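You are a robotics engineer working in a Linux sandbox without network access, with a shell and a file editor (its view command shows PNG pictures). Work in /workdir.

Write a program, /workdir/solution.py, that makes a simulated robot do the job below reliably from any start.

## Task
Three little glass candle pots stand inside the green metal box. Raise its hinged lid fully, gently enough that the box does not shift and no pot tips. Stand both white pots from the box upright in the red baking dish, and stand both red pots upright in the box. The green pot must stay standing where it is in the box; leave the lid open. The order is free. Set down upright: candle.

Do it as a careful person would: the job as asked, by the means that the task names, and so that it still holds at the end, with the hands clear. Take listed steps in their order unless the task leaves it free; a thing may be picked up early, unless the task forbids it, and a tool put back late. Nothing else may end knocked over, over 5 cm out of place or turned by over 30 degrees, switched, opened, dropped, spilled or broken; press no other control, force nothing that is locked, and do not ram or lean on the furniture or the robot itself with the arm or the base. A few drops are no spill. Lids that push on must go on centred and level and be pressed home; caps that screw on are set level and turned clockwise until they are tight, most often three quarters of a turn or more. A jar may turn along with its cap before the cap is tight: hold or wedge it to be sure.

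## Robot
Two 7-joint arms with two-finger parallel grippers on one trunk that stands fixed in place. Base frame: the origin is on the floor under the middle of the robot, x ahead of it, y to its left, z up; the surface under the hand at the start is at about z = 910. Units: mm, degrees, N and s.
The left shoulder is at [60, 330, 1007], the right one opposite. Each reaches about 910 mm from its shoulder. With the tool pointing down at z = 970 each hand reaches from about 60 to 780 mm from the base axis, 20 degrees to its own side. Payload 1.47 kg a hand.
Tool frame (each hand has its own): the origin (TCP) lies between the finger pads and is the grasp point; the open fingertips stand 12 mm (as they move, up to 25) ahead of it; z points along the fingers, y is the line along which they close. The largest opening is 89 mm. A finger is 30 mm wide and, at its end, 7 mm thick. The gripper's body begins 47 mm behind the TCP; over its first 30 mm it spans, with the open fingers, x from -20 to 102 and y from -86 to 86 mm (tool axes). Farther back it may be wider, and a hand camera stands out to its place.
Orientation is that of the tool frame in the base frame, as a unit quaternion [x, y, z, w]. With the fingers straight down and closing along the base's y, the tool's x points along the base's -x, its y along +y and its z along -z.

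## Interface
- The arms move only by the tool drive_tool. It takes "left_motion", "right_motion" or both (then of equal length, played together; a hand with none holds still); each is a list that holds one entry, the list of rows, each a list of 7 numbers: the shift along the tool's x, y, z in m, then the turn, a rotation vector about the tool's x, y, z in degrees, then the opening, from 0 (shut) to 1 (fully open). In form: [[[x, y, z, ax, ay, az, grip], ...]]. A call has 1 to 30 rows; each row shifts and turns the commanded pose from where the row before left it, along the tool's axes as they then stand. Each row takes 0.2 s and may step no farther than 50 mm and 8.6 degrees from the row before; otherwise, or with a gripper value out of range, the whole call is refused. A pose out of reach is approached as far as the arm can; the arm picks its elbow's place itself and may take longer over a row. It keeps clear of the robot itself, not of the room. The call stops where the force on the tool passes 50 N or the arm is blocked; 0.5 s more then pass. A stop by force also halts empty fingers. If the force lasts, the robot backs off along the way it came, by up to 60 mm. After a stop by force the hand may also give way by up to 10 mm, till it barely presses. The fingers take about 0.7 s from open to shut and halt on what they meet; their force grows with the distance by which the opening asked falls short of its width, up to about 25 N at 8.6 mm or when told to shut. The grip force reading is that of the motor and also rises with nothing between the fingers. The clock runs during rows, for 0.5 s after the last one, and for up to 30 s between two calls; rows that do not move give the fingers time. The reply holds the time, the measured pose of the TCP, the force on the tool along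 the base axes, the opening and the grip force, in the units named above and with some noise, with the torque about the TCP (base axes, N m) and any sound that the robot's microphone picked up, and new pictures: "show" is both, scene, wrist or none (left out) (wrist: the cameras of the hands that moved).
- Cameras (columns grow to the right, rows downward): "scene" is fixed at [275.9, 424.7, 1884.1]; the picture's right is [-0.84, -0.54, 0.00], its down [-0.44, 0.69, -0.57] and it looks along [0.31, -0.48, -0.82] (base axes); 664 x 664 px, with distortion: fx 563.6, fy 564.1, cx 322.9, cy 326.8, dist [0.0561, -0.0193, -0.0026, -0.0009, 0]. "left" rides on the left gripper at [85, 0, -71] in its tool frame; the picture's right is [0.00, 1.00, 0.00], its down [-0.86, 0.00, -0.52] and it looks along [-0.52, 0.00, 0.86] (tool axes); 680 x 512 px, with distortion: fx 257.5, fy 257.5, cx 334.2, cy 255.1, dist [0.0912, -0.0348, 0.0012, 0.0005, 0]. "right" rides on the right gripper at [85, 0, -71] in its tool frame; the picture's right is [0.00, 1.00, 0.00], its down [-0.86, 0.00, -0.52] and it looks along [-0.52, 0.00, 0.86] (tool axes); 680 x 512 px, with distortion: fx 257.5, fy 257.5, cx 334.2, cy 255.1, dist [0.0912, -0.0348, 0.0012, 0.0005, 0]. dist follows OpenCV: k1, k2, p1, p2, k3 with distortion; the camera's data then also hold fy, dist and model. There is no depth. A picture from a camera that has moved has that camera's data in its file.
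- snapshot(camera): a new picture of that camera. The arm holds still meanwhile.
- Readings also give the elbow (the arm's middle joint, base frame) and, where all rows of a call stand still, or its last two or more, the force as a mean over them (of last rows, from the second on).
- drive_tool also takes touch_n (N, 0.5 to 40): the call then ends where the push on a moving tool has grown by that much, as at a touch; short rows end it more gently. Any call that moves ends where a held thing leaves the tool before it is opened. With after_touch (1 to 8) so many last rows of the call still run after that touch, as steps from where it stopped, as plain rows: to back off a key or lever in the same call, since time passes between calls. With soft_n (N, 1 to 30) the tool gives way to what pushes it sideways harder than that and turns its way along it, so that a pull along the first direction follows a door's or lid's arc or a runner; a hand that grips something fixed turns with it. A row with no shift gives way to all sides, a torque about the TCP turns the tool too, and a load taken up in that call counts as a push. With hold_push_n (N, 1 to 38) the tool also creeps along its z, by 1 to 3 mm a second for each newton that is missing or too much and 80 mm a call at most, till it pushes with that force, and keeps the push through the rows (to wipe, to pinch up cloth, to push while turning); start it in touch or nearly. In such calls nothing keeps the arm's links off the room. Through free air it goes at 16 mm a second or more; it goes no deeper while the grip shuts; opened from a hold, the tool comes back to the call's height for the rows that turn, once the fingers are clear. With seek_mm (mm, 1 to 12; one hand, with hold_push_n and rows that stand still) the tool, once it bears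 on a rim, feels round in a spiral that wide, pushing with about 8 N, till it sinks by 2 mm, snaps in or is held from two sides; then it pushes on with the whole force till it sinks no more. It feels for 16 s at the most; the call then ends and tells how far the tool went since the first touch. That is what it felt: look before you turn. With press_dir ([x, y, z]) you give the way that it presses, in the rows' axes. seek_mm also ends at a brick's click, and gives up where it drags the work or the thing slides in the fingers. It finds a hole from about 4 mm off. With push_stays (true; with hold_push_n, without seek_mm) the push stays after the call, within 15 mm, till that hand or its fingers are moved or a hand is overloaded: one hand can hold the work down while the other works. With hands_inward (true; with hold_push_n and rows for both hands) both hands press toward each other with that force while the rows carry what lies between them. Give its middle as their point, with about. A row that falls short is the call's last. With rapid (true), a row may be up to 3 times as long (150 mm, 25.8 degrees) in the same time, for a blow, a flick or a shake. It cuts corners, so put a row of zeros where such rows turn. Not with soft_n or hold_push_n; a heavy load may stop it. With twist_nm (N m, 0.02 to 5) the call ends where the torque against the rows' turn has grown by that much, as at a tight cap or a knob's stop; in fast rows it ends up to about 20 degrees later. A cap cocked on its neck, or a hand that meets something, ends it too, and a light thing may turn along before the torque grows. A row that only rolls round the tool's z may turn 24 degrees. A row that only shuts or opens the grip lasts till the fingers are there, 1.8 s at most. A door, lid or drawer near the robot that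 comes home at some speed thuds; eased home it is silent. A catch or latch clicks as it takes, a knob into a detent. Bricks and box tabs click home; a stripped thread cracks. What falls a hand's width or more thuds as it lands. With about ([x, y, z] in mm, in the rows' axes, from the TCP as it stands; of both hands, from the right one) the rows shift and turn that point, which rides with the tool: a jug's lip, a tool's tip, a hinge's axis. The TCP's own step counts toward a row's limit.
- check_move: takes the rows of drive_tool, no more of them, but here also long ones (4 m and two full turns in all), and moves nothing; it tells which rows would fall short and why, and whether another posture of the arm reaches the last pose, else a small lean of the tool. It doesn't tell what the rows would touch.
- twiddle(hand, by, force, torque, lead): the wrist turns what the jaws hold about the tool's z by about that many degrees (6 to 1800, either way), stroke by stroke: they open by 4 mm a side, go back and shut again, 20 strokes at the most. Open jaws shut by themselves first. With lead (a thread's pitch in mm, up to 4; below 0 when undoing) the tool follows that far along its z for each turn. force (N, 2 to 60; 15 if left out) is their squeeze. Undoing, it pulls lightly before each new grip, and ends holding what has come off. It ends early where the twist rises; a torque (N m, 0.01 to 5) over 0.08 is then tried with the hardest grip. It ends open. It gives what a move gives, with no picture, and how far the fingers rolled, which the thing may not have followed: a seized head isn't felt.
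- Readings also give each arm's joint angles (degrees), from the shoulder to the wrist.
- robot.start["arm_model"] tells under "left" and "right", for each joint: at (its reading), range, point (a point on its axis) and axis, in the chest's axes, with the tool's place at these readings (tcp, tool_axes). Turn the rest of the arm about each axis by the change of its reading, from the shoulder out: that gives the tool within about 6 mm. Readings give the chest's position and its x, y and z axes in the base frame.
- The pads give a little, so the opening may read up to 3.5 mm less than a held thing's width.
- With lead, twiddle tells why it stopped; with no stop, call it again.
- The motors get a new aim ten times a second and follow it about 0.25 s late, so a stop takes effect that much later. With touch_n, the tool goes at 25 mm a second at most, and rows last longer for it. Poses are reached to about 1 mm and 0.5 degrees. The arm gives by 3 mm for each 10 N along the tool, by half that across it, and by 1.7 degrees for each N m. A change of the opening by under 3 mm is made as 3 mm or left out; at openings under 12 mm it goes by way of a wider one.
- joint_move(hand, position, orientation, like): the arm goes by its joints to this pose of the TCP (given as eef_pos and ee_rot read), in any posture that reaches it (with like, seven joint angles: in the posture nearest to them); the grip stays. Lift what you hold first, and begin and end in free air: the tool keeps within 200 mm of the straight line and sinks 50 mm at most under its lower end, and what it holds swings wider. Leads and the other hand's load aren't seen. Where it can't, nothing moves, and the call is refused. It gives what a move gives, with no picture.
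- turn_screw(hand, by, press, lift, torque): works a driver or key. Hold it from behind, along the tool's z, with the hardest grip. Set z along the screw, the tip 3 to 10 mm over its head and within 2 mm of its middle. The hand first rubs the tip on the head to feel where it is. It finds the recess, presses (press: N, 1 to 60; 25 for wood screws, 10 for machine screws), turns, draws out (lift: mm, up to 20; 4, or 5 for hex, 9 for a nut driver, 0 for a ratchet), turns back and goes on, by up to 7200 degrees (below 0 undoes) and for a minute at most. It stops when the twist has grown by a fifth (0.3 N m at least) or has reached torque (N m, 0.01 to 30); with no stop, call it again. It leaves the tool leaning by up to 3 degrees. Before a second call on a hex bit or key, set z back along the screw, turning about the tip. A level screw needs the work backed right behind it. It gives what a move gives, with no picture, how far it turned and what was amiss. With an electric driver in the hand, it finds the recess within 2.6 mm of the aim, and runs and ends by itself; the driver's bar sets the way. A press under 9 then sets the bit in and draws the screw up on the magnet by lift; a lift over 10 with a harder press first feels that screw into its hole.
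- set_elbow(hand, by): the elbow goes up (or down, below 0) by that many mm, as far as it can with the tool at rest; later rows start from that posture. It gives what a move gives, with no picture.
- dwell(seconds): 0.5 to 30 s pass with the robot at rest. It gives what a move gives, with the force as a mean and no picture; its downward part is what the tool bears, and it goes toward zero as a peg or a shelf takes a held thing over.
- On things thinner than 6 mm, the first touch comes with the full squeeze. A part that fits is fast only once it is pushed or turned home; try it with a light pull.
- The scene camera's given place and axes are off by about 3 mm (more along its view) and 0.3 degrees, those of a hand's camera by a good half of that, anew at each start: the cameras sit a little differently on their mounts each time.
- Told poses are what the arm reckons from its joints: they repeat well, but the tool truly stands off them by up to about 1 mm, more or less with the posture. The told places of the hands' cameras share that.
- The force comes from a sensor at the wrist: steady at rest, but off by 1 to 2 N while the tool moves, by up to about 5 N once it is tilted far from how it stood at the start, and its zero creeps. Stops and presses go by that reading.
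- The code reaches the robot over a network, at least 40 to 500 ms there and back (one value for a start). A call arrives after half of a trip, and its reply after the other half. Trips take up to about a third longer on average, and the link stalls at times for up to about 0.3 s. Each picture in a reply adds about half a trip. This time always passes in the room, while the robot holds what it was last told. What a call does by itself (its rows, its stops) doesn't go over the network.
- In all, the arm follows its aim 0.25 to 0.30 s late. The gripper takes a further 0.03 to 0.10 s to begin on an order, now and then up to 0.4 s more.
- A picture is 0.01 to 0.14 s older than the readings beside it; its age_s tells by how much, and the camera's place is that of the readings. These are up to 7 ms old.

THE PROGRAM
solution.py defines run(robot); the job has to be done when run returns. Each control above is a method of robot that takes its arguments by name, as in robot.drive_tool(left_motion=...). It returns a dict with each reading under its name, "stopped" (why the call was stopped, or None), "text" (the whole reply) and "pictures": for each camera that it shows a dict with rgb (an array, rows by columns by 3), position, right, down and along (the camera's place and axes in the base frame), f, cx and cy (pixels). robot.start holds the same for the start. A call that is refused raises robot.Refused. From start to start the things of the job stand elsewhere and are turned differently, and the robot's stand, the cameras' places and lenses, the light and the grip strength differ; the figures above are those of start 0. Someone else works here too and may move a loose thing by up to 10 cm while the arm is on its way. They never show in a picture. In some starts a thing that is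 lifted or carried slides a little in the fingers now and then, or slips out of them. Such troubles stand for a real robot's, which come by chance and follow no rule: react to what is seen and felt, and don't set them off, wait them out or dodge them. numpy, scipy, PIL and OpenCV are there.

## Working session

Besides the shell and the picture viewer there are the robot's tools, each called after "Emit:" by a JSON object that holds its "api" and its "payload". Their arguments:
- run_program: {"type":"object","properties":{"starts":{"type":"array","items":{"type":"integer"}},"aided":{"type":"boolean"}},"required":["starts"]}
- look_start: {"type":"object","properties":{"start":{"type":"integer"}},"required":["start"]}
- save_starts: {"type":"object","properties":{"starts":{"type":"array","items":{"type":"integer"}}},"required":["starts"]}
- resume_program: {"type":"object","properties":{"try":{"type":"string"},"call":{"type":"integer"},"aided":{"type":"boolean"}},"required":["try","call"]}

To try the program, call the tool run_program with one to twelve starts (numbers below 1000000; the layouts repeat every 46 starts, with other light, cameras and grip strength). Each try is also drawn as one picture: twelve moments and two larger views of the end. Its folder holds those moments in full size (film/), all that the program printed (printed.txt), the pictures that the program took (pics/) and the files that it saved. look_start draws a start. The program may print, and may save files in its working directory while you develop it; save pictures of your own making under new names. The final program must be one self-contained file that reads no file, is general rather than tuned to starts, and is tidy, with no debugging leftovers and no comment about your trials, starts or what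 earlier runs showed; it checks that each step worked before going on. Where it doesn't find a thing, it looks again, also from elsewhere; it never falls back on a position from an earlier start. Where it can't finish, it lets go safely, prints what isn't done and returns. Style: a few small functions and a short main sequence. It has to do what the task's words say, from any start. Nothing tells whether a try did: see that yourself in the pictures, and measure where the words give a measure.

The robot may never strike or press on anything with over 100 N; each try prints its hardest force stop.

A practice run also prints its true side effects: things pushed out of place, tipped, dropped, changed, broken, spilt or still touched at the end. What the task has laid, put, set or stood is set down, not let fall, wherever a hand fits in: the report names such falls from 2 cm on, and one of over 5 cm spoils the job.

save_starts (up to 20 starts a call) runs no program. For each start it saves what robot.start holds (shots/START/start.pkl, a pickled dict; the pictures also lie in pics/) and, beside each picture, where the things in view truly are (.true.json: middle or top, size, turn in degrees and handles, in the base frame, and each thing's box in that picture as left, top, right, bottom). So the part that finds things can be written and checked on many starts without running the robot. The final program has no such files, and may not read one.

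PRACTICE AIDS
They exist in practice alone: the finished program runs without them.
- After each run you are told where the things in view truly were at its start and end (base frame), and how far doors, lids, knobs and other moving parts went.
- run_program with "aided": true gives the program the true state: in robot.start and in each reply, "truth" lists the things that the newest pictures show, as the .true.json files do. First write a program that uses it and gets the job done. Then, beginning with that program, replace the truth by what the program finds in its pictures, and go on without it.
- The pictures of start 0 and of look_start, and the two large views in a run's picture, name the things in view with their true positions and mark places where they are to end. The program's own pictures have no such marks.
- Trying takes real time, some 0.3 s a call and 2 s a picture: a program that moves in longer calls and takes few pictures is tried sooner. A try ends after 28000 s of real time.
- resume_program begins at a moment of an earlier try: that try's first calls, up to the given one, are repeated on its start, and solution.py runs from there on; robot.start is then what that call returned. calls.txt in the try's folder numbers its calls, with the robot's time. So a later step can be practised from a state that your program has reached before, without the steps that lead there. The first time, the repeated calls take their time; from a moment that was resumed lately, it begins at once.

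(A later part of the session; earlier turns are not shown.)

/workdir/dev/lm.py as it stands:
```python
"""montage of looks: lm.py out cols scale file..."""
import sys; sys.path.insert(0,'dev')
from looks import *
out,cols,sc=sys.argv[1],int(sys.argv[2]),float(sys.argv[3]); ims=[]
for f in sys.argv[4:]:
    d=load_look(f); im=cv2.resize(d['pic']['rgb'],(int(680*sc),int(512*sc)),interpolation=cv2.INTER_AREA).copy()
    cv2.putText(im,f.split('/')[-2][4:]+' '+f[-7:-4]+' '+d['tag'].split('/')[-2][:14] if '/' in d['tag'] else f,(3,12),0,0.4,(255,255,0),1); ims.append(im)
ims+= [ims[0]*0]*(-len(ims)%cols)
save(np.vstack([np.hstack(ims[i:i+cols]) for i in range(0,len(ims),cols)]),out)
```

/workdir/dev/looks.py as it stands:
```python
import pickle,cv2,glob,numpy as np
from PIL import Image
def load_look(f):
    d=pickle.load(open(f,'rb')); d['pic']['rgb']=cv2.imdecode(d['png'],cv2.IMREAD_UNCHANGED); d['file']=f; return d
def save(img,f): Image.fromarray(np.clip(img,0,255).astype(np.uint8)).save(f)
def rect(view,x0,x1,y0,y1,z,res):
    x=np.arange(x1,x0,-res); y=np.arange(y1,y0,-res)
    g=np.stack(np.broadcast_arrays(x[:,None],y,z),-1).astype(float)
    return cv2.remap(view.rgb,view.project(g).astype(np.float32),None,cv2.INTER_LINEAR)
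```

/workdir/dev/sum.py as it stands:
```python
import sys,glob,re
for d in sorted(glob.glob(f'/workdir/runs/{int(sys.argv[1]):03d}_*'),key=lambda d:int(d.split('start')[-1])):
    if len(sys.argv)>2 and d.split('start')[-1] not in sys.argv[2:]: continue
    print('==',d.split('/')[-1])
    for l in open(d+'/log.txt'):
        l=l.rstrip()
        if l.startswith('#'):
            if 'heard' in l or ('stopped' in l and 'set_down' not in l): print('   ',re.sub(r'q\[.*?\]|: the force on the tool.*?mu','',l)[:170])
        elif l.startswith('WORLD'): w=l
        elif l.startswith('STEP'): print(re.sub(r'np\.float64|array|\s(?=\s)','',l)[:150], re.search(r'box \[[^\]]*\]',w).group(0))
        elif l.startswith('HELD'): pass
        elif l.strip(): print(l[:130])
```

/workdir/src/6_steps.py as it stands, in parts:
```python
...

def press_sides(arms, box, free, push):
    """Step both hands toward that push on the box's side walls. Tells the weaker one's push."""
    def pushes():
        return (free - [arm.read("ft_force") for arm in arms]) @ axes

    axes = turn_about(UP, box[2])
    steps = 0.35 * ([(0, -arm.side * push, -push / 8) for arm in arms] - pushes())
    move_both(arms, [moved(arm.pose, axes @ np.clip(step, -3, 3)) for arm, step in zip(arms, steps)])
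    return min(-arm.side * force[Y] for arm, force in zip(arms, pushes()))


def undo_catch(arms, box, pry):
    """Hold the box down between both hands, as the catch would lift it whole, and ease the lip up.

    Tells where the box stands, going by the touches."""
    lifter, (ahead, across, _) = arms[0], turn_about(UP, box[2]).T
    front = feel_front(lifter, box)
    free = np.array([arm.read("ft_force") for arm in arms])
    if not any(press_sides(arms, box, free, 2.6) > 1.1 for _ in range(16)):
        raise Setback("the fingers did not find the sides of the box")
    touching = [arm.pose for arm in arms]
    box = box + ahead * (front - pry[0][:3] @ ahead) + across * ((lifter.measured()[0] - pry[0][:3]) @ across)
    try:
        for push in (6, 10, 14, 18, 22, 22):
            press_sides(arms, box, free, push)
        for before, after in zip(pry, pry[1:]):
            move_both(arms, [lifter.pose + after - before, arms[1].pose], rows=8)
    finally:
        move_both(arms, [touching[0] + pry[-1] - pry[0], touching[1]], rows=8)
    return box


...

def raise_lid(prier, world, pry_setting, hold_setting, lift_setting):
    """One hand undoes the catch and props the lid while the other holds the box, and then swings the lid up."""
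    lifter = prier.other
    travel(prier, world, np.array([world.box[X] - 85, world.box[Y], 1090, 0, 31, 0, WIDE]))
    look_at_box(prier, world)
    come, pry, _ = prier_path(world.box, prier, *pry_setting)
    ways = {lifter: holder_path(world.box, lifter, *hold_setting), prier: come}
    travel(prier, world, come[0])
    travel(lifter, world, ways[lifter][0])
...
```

Emit:
{"api": "run_program", "payload": {"starts": [5,18,20,21], "aided": true}}

```text
start 5: the program ran to its end; ended at 159 s after 66 calls; force stops 0; side effects: none; picture: runs/026_start5/film.png
truly, at the start (base frame, mm): cash box lid middle [548.0, -133.0, 986.0], turned to -0.0 degrees (shut 0.0, open 105.0); dish top [506.0, -363.0, 915.0], turned 2.0 degrees; votive candle middle [751.0, 289.0, 937.0], turned 45.0 degrees; votive candle middle [373.0, 181.0, 937.0], turned -119.0 degrees; baking dish middle [506.0, -363.0, 939.0], turned 2.0 degrees; cash box middle [550.0, -133.0, 936.0], turned -90.0 degrees
truly, at the end (base frame, mm): cash box lid middle [681.0, -132.0, 1044.0], turned to 105.0 degrees (shut 0.0, open 105.0); votive candle middle [550.0, -58.0, 941.0], turned 1.0 degrees; dish top [507.0, -382.0, 915.0], turned 1.0 degrees; votive candle middle [552.0, -208.0, 941.0], turned 1.0 degrees; votive candle middle [751.0, 289.0, 937.0], turned 45.0 degrees; cash box top [551.0, -133.0, 914.0], turned -89.0 degrees; votive candle middle [373.0, 181.0, 937.0], turned -119.0 degrees; votive candle middle [551.0, -133.0, 941.0], turned 1.0 degrees; baking dish middle [507.0, -382.0, 939.0], turned 1.0 degrees; kettle lid middle [657.0, 615.0, 1061.0], turned -160.0 degrees; stove kettle middle [670.0, 620.0, 1038.0], turned -160.0 degrees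; cash box middle [551.0, -133.0, 936.0], turned -89.0 degrees; pepper shaker middle [740.0, -403.0, 948.0], turned 0.0 degrees
truly, parts that move: cash box lid turns from 0 (shut) to 105 (open) degrees: -0 at the start, -0 to 105 on the way, 105 at the end; blind vane seven turns from 0 (shut) to 70 (open) degrees: 0 at the start, 0 to 0 on the way, 0 at the end; blind vane six turns from 0 (shut) to 70 (open) degrees: 0 at the start, 0 to 0 on the way, 0 at the end; blind vane eight turns from 0 (shut) to 70 (open) degrees: 0 at the start, 0 to 0 on the way, 0 at the end; blind vane five turns from 0 (shut) to 70 (open) degrees: 0 at the start, 0 to 0 on the way, 0 at the end; blind vane nine turns from 0 (shut) to 70 (open) degrees: 0 at the start, 0 to 0 on the way, 0 at the end

start 18: the program ran to its end; ended at 140 s after 60 calls; force stops 0; side effects: none; picture: runs/026_start18/film.png
truly, at the start (base frame, mm): cash box lid middle [548.0, 178.0, 986.0], turned to -0.0 degrees (shut 0.0, open 105.0); dish top [544.0, -229.0, 915.0], turned -50.0 degrees; votive candle middle [777.0, 384.0, 937.0], turned -120.0 degrees; votive candle middle [658.0, 414.0, 937.0], turned -116.0 degrees; baking dish middle [544.0, -229.0, 939.0], turned -50.0 degrees; cash box middle [550.0, 178.0, 936.0], turned -90.0 degrees
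truly, at the end (base frame, mm): cash box lid middle [682.0, 178.0, 1044.0], turned to 105.0 degrees (shut 0.0, open 105.0); votive candle middle [552.0, 253.0, 941.0], turned 0.0 degrees; dish top [544.0, -229.0, 915.0], turned -50.0 degrees; votive candle middle [551.0, 103.0, 941.0], turned 0.0 degrees; votive candle middle [777.0, 384.0, 937.0], turned -120.0 degrees; cash box top [552.0, 178.0, 914.0], turned -90.0 degrees; votive candle middle [658.0, 414.0, 937.0], turned -116.0 degrees; votive candle middle [552.0, 178.0, 941.0], turned 0.0 degrees; baking dish middle [544.0, -229.0, 939.0], turned -50.0 degrees; cash box middle [552.0, 178.0, 936.0], turned -90.0 degrees; kettle lid middle [657.0, 715.0, 1061.0], turned -160.0 degrees; sponge middle [735.0, -540.0, 925.0]
truly, parts that move: cash box lid turns from 0 (shut) to 105 (open) degrees: -0 at the start, -0 to 105 on the way, 105 at the end; pull-out bread board slides from 0 (shut) to 300 (open) mm: 0 at the start, 0 to 0 on the way, 0 at the end; utensil drawer slides from 0 (shut) to 390 (open) mm: 0 at the start, 0 to 0 on the way, 0 at the end; blind vane two turns from 0 (shut) to 70 (open) degrees: 0 at the start, 0 to 0 on the way, 0 at the end; blind vane three turns from 0 (shut) to 70 (open) degrees: 0 at the start, 0 to 0 on the way, 0 at the end; blind vane one turns from 0 (shut) to 70 (open) degrees: 0 at the start, 0 to 0 on the way, 0 at the end; blind vane four turns from 0 (shut) to 70 (open) degrees: 0 at the start, 0 to 0 on the way, 0 at the end

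start 20: the program ran to its end; ended at 142 s after 59 calls; force stops 0; side effects: none; picture: runs/026_start20/film.png
truly, at the start (base frame, mm): cash box lid middle [700.0, 50.0, 986.0], turned to -0.0 degrees (shut 0.0, open 105.0); dish top [510.0, -86.0, 915.0], turned 86.0 degrees; votive candle middle [703.0, 267.0, 937.0], turned 56.0 degrees; votive candle middle [757.0, 433.0, 937.0], turned -99.0 degrees; baking dish middle [510.0, -86.0, 939.0], turned 86.0 degrees
truly, at the end (base frame, mm): cash box lid middle [834.0, 51.0, 1044.0], turned to 105.0 degrees (shut 0.0, open 105.0); votive candle middle [704.0, 125.0, 941.0], turned 0.0 degrees; dish top [510.0, -86.0, 915.0], turned 86.0 degrees; votive candle middle [745.0, 6.0, 941.0], turned 2.0 degrees; votive candle middle [703.0, 267.0, 937.0], turned 56.0 degrees; cash box top [704.0, 50.0, 914.0], turned -90.0 degrees; votive candle middle [757.0, 433.0, 937.0], turned -99.0 degrees; votive candle middle [704.0, 50.0, 941.0], turned 0.0 degrees; baking dish middle [510.0, -86.0, 939.0], turned 86.0 degrees
truly, parts that move: cash box lid turns from 0 (shut) to 105 (open) degrees: -0 at the start, -0 to 105 on the way, 105 at the end; utensil drawer slides from 0 (shut) to 390 (open) mm: 0 at the start, 0 to 0 on the way, 0 at the end; blind vane six turns from 0 (shut) to 70 (open) degrees: 0 at the start, 0 to 0 on the way, 0 at the end; blind vane five turns from 0 (shut) to 70 (open) degrees: 0 at the start, 0 to 0 on the way, 0 at the end; blind vane four turns from 0 (shut) to 70 (open) degrees: 0 at the start, 0 to 0 on the way, 0 at the end

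start 21: the program ran to its end; ended at 130 s after 59 calls; force stops 0; side effects: none; picture: runs/026_start21/film.png
truly, at the start (base frame, mm): cash box lid middle [507.0, 0.0, 986.0], turned to -0.0 degrees (shut 0.0, open 105.0); dish top [473.0, -246.0, 915.0], turned 3.0 degrees; votive candle middle [655.0, 317.0, 937.0], turned 138.0 degrees; votive candle middle [449.0, 196.0, 937.0], turned 152.0 degrees; baking dish middle [473.0, -246.0, 939.0], turned 3.0 degrees; cash box middle [509.0, 0.0, 936.0], turned -90.0 degrees
truly, at the end (base frame, mm): cash box lid middle [640.0, 1.0, 1044.0], turned to 105.0 degrees (shut 0.0, open 105.0); votive candle middle [509.0, 75.0, 941.0], turned 0.0 degrees; dish top [473.0, -246.0, 915.0], turned 3.0 degrees; votive candle middle [511.0, -75.0, 941.0], turned 0.0 degrees; votive candle middle [655.0, 317.0, 937.0], turned 138.0 degrees; cash box top [510.0, 0.0, 914.0], turned -90.0 degrees; votive candle middle [449.0, 196.0, 937.0], turned 152.0 degrees; votive candle middle [510.0, 0.0, 941.0], turned 0.0 degrees; baking dish middle [473.0, -246.0, 939.0], turned 3.0 degrees; pepper shaker middle [699.0, -270.0, 948.0], turned 0.0 degrees; kettle lid middle [707.0, 665.0, 1061.0], turned -160.0 degrees
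truly, parts that move: cash box lid turns from 0 (shut) to 105 (open) degrees: -0 at the start, -0 to 105 on the way, 105 at the end
```

```bash
cd /workdir && python dev/sum.py 26; f(){ grep "raise_lid" $1 | sed 's/raise_lid//; s/undo_catch/uc/; s/q\[[^]]*\]//; s/press_sides/ps/; s/move_both/mb/; s/\s\s*/ /g' | cut -c1-150; }; f runs/026_start20/log.txt | sed -n '14,70p' ; f runs/026_start18/log.txt | tail -16
```

```text
== 026_start5
STEP shove_dish right [ 509. -446. 968.] 1s box [ 550. -133.   -0.]
STEP raise_lid left (30,) (-58, -88, 58) (-6, 43, 52, 100) 13s box [ 550. -133.   -0.]
LIDDONE [ 551.  -132.9    0.6]
END
== 026_start18
STEP raise_lid right (30,) (-58, -55, 52) (-6, 43, 52, 100) 13s box [550. 178.  -0.]
LIDDONE [552. 178.  -0.]
END
== 026_start20
STEP raise_lid left (48,) (-58, -55, 52) (-6, 25, 40, 100) 13s box [702.  50.  -0.]
LIDDONE [704.  50.  -0.]
END
== 026_start21
STEP raise_lid left (42,) (-58, -88, 58) (-6, 43, 52, 100) 11s box [509.   0.  -0.]
LIDDONE [510.    0.1   0.6]
END
#22 55s /uc/feel_front l [606.4 137.7 953.9] F[0.4, 0.0, 0.2] g88.8/0 [(-0.0, [788.0, 50.0])] 
#23 56s /uc/feel_front l [607.5 138.8 953.8] F[0.4, -0.2, 0.2] g88.8/0 [(-0.0, [788.0, 50.0])] 
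#24 57s /uc/feel_front l [608.7 138.7 953.9] F[0.2, -0.2, 0.0] g88.8/0 [(-0.0, [788.0, 50.0])] 
#25 59s /uc/feel_front l [609. 138.7 953.8] F[-2.3, 0.8, 0.4] g88.8/0 [(-0.0, [788.0, 50.0])] 
#26 60s /uc/feel_front l [607.9 138.8 953.8] F[0.3, -0.1, 0.0] g88.8/0 [(-0.0, [788.0, 50.0])] 
#27 61s /uc/ps/mb l [607.6 137.7 953.9] F[0.4, 0.2, 0.1] g88.8/0 [(-0.0, [788.0, 50.0])] R[671.8, -62.5, 993.5] F[1.0, -1.2, 0.0]
#28 62s /uc/ps/mb l [607.7 136.7 953.8] F[0.3, -0.1, 0.1] g88.8/0 [(-0.0, [788.0, 50.0])] R[671.9, -61.5, 993.6] F[1.3, -1.4, -0.2]
#29 64s /uc/ps/mb l [608.5 135.8 954. ] F[0.4, 0.1, 0.0] g88.8/0 [(-0.0, [788.0, 50.0])] R[672.2, -60.4, 993.6] F[1.1, -1.2, -0.2]
#30 65s /uc/ps/mb l [608.3 134.7 952.8] F[0.3, 0.0, 0.1] g88.8/0 [(-0.0, [788.0, 50.0])] R[672.1, -59.7, 992.5] F[0.9, -2.4, -0.4]
#31 66s /uc/ps/mb l [608.3 133.8 952.6] F[0.2, 0.9, -0.1] g88.8/0 [(-0.0, [788.0, 50.0])] R[672.0, -59.7, 992.5] F[1.1, -2.6, -0.6]
#32 68s /uc/ps/mb l [608.3 133.8 952.6] F[0.6, 1.2, -0.1] g88.8/0 [(-0.0, [788.0, 50.0])] R[672.1, -59.5, 992.4] F[0.3, -3.9, -0.5]
#33 69s /uc/ps/mb l [608.5 133.7 952.5] F[0.3, 3.1, 0.2] g88.8/0 [(-0.0, [788.0, 50.0])] R[671.9, -59.4, 992.4] F[1.2, -5.0, -0.5]
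#34 70s /uc/ps/mb l [608.6 133.6 952.5] F[-0.4, 5.8, 0.7] g88.8/0 [(-0.0, [788.0, 50.0])] R[672.1, -59.3, 992.3] F[-0.1, -7.4, 1.1]
#35 71s /uc/ps/mb l [608.7 133.4 952.4] F[-2.1, 9.6, 2.6] g89.3/0 [(-0.0, [788.0, 50.0])] R[672.3, -59.2, 992.3] F[0.1, -9.3, 1.1]
#36 73s /uc/ps/mb l [608.6 133. 952.5] F[-3.1, 13.3, 3.1] g89.3/1 [(-0.0, [788.0, 50.0])] R[673.0, -59.3, 992.2] F[0.0, -12.5, 1.1]
#37 74s /uc/ps/mb l [608.8 132.5 952.5] F[-1.0, 15.8, 1.9] g89.3/1 [(-0.0, [789.0, 50.0])] R[673.9, -59.7, 992.3] F[-0.3, -15.7, 2.3]
#38 75s /uc/ps/mb l [608.8 132.4 952.5] F[-2.1, 17.8, 3.4] g89.3/0 [(-0.0, [789.0, 50.0])] R[674.2, -59.7, 992.2] F[0.2, -18.7, 2.3]
#39 78s /uc/mb l [606.7 131.8 954.7] F[0.1, 14.7, -4.8] g88.8/0 [(0.2, [789.0, 51.0])] R[674.8, -59.7, 992.2] F[0.4, -18.5, 2.4]
#40 81s /uc/mb l [607.9 131.2 959.6] F[-2.7, 17.0, -2.7] g89.3/0 [(3.6, [790.0, 51.0])] R[675.6, -60.0, 992.1] F[2.9, -18.4, 2.0]
#41 83s /uc/mb l [608.6 133.5 960.6] F[-1.9, 2.1, -3.8] g88.8/0 [(4.1, [790.0, 51.0])] R[671.8, -59.6, 992.2] F[1.8, -2.4, -0.2]
#42 87s /back_out r [ 672.2 -88.7 1091.7] F[0.9, -1.0, -0.2] g88.8/0 [(4.6, [790.0, 51.0])] 
#43 93s /bears_lid l [602.7 132.6 968.5] F[-0.5, 1.6, -1.8] g88.5/0 [(4.5, [790.0, 50.0])] 
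#44 100s /bears_lid l [ 608.7 133. 1016.7] F[0.1, 0.2, -2.0] g88.8/0 [(18.9, [790.0, 50.0])] 
#45 104s /travel r [ 607. -35.8 1070.7] F[1.7, -0.3, -1.0] g88.8/0 [(18.9, [790.0, 50.0])] 
#46 106s /home_in r [ 606.7 -36.2 1070.6] F[1.5, -0.2, -1.1] g88.8/0 [(18.9, [790.0, 50.0])] 
#47 107s /home_in r [ 606.9 -34.5 1071. ] F[1.5, 0.0, -1.0] g88.8/0 [(18.9, [790.0, 50.0])] 
#48 110s /reach_in r [ 655.9 -29.9 1047.6] F[1.7, 0.0, -1.1] g88.8/0 [(18.9, [790.0, 50.0])] 
#49 113s /bears_lid r [ 669.5 -29.7 1072.6] F[1.0, -0.1, -2.6] g88.8/0 [(26.3, [790.0, 50.0])] 
#50 117s r [ 735.6 -30.9 1130.5] F[1.1, 0.3, -1.4] g44.5/0 [(64.9, [790.0, 50.0])] 
#51 121s r [ 823.2 -32. 1137.5] F[1.5, 0.0, -1.0] g40.3/0 [(105.0, [790.0, 50.0])] 
#52 124s r [ 823.1 -32. 1137.3] F[1.5, -0.2, -1.2] g70.0/0 [(105.0, [790.0, 50.0])] 
#53 126s r [ 769.9 -37.5 1182.4] F[1.3, 0.2, -0.6] g70.0/0 [(105.0, [790.0, 50.0])] 
#39 80s /uc/ps/mb l [520.6 287. 992.9] F[0.6, 20.4, 2.2] g89.3/0 [(-0.0, [637.0, 178.0])] R[458.0, 96.7, 947.1] F[-2.5, -19.0, 4.7]
#40 83s /uc/mb l [521.1 286.9 992.8] F[1.0, 20.0, 2.2] g89.3/1 [(-0.0, [637.0, 177.0])] R[456.5, 97.4, 950.2] F[-2.2, -16.9, -2.7]
#41 86s /uc/mb l [521.5 286.7 992.9] F[2.3, 19.7, 1.5] g89.3/1 [(3.0, [638.0, 177.0])] R[458.1, 98.1, 954.6] F[-2.2, -15.8, -3.6]
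#42 88s /uc/mb l [518.4 286.5 992. ] F[0.2, 1.2, 0.0] g88.8/0 [(3.3, [637.0, 177.0])] R[458.4, 96.1, 955.2] F[-2.1, -2.1, -3.0]
#43 92s /back_out l [ 519.2 316.8 1091.8] F[0.1, 0.1, -0.3] g88.8/0 [(3.5, [638.0, 177.0])] 
#44 97s /bears_lid r [452.8 97.1 966.3] F[-1.2, 0.7, -2.2] g88.8/0 [(4.9, [637.0, 178.0])] 
#45 103s /bears_lid r [ 460.3 96.7 1014.3] F[0.6, 0.3, -2.1] g88.8/0 [(20.1, [637.0, 178.0])] 
#46 106s /travel l [ 471.9 263.1 1073.3] F[-0.1, 0.7, 0.0] g88.8/0 [(19.9, [637.0, 178.0])] 
#47 107s /home_in l [ 472. 263. 1073.5] F[-0.1, 0.6, -0.1] g88.8/0 [(19.9, [637.0, 178.0])] 
#48 108s /home_in l [ 472.8 261.9 1074.4] F[-0.5, 0.4, 0.0] g88.8/0 [(19.9, [637.0, 178.0])] 
#49 112s /reach_in l [ 513.6 258.3 1037.4] F[-0.1, 0.3, -0.1] g88.8/0 [(19.9, [637.0, 178.0])] 
#50 115s /bears_lid l [ 523.2 258. 1064.3] F[-0.7, 0.8, -1.7] g88.8/0 [(26.2, [637.0, 178.0])] 
#51 119s l [ 592.6 260.6 1129.4] F[-0.1, 0.4, -0.3] g39.7/0 [(68.1, [638.0, 178.0])] 
#52 123s l [ 674.5 260.9 1134.7] F[-0.2, 0.5, 0.0] g40.8/0 [(105.0, [638.0, 178.0])] 
#53 126s l [ 674.4 260.9 1134.6] F[-0.1, 0.7, -0.2] g70.1/0 [(105.0, [638.0, 178.0])] 
#54 128s l [ 631.7 265. 1190.4] F[-0.2, 0.5, -0.1] g70.1/0 [(105.0, [638.0, 178.0])] 
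```

```bash
cd /workdir && export OMP_NUM_THREADS=1; python dev/lm.py /tmp/m.png 2 1 $(ls runs/026_start20/look*|tail -2) $(ls runs/026_start5/look*|tail -2) $(ls runs/025_start14/look*|tail -2)
```

```text
(no output)
```

View /tmp/m.png

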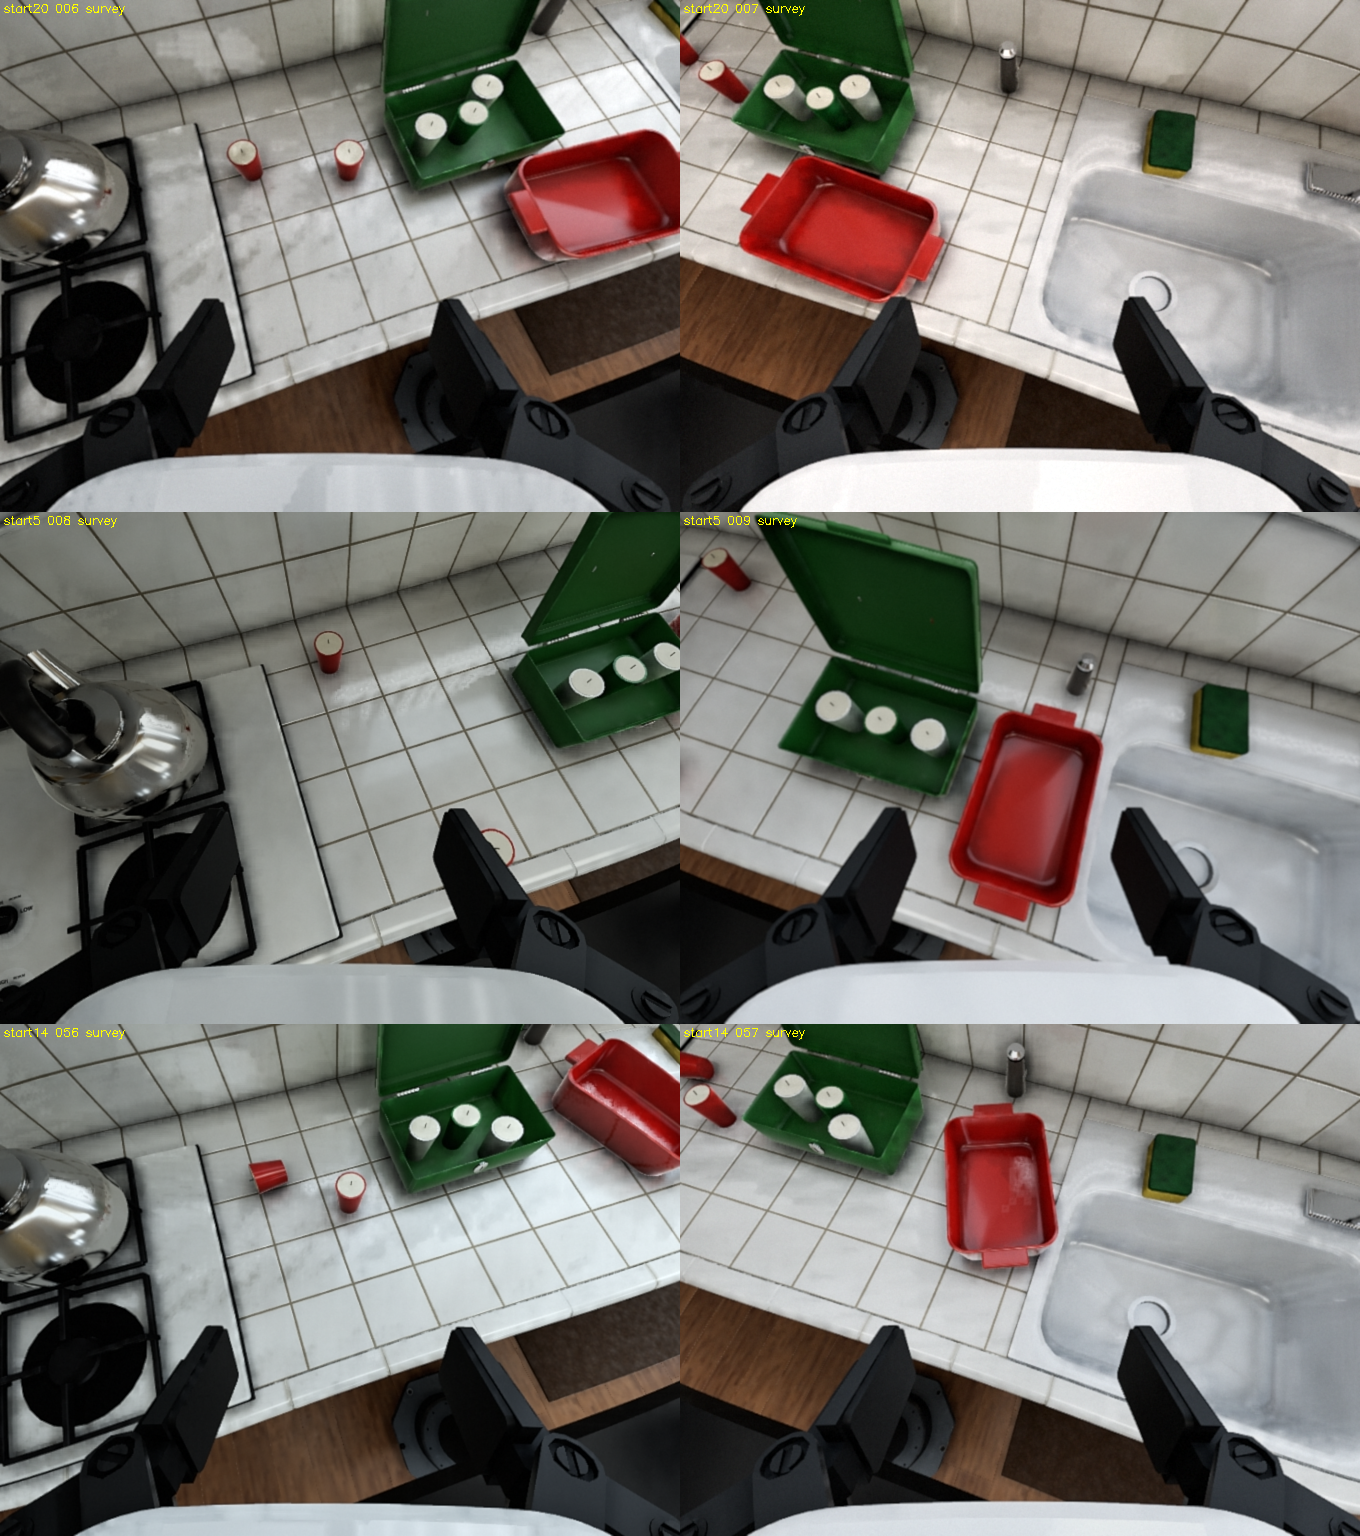

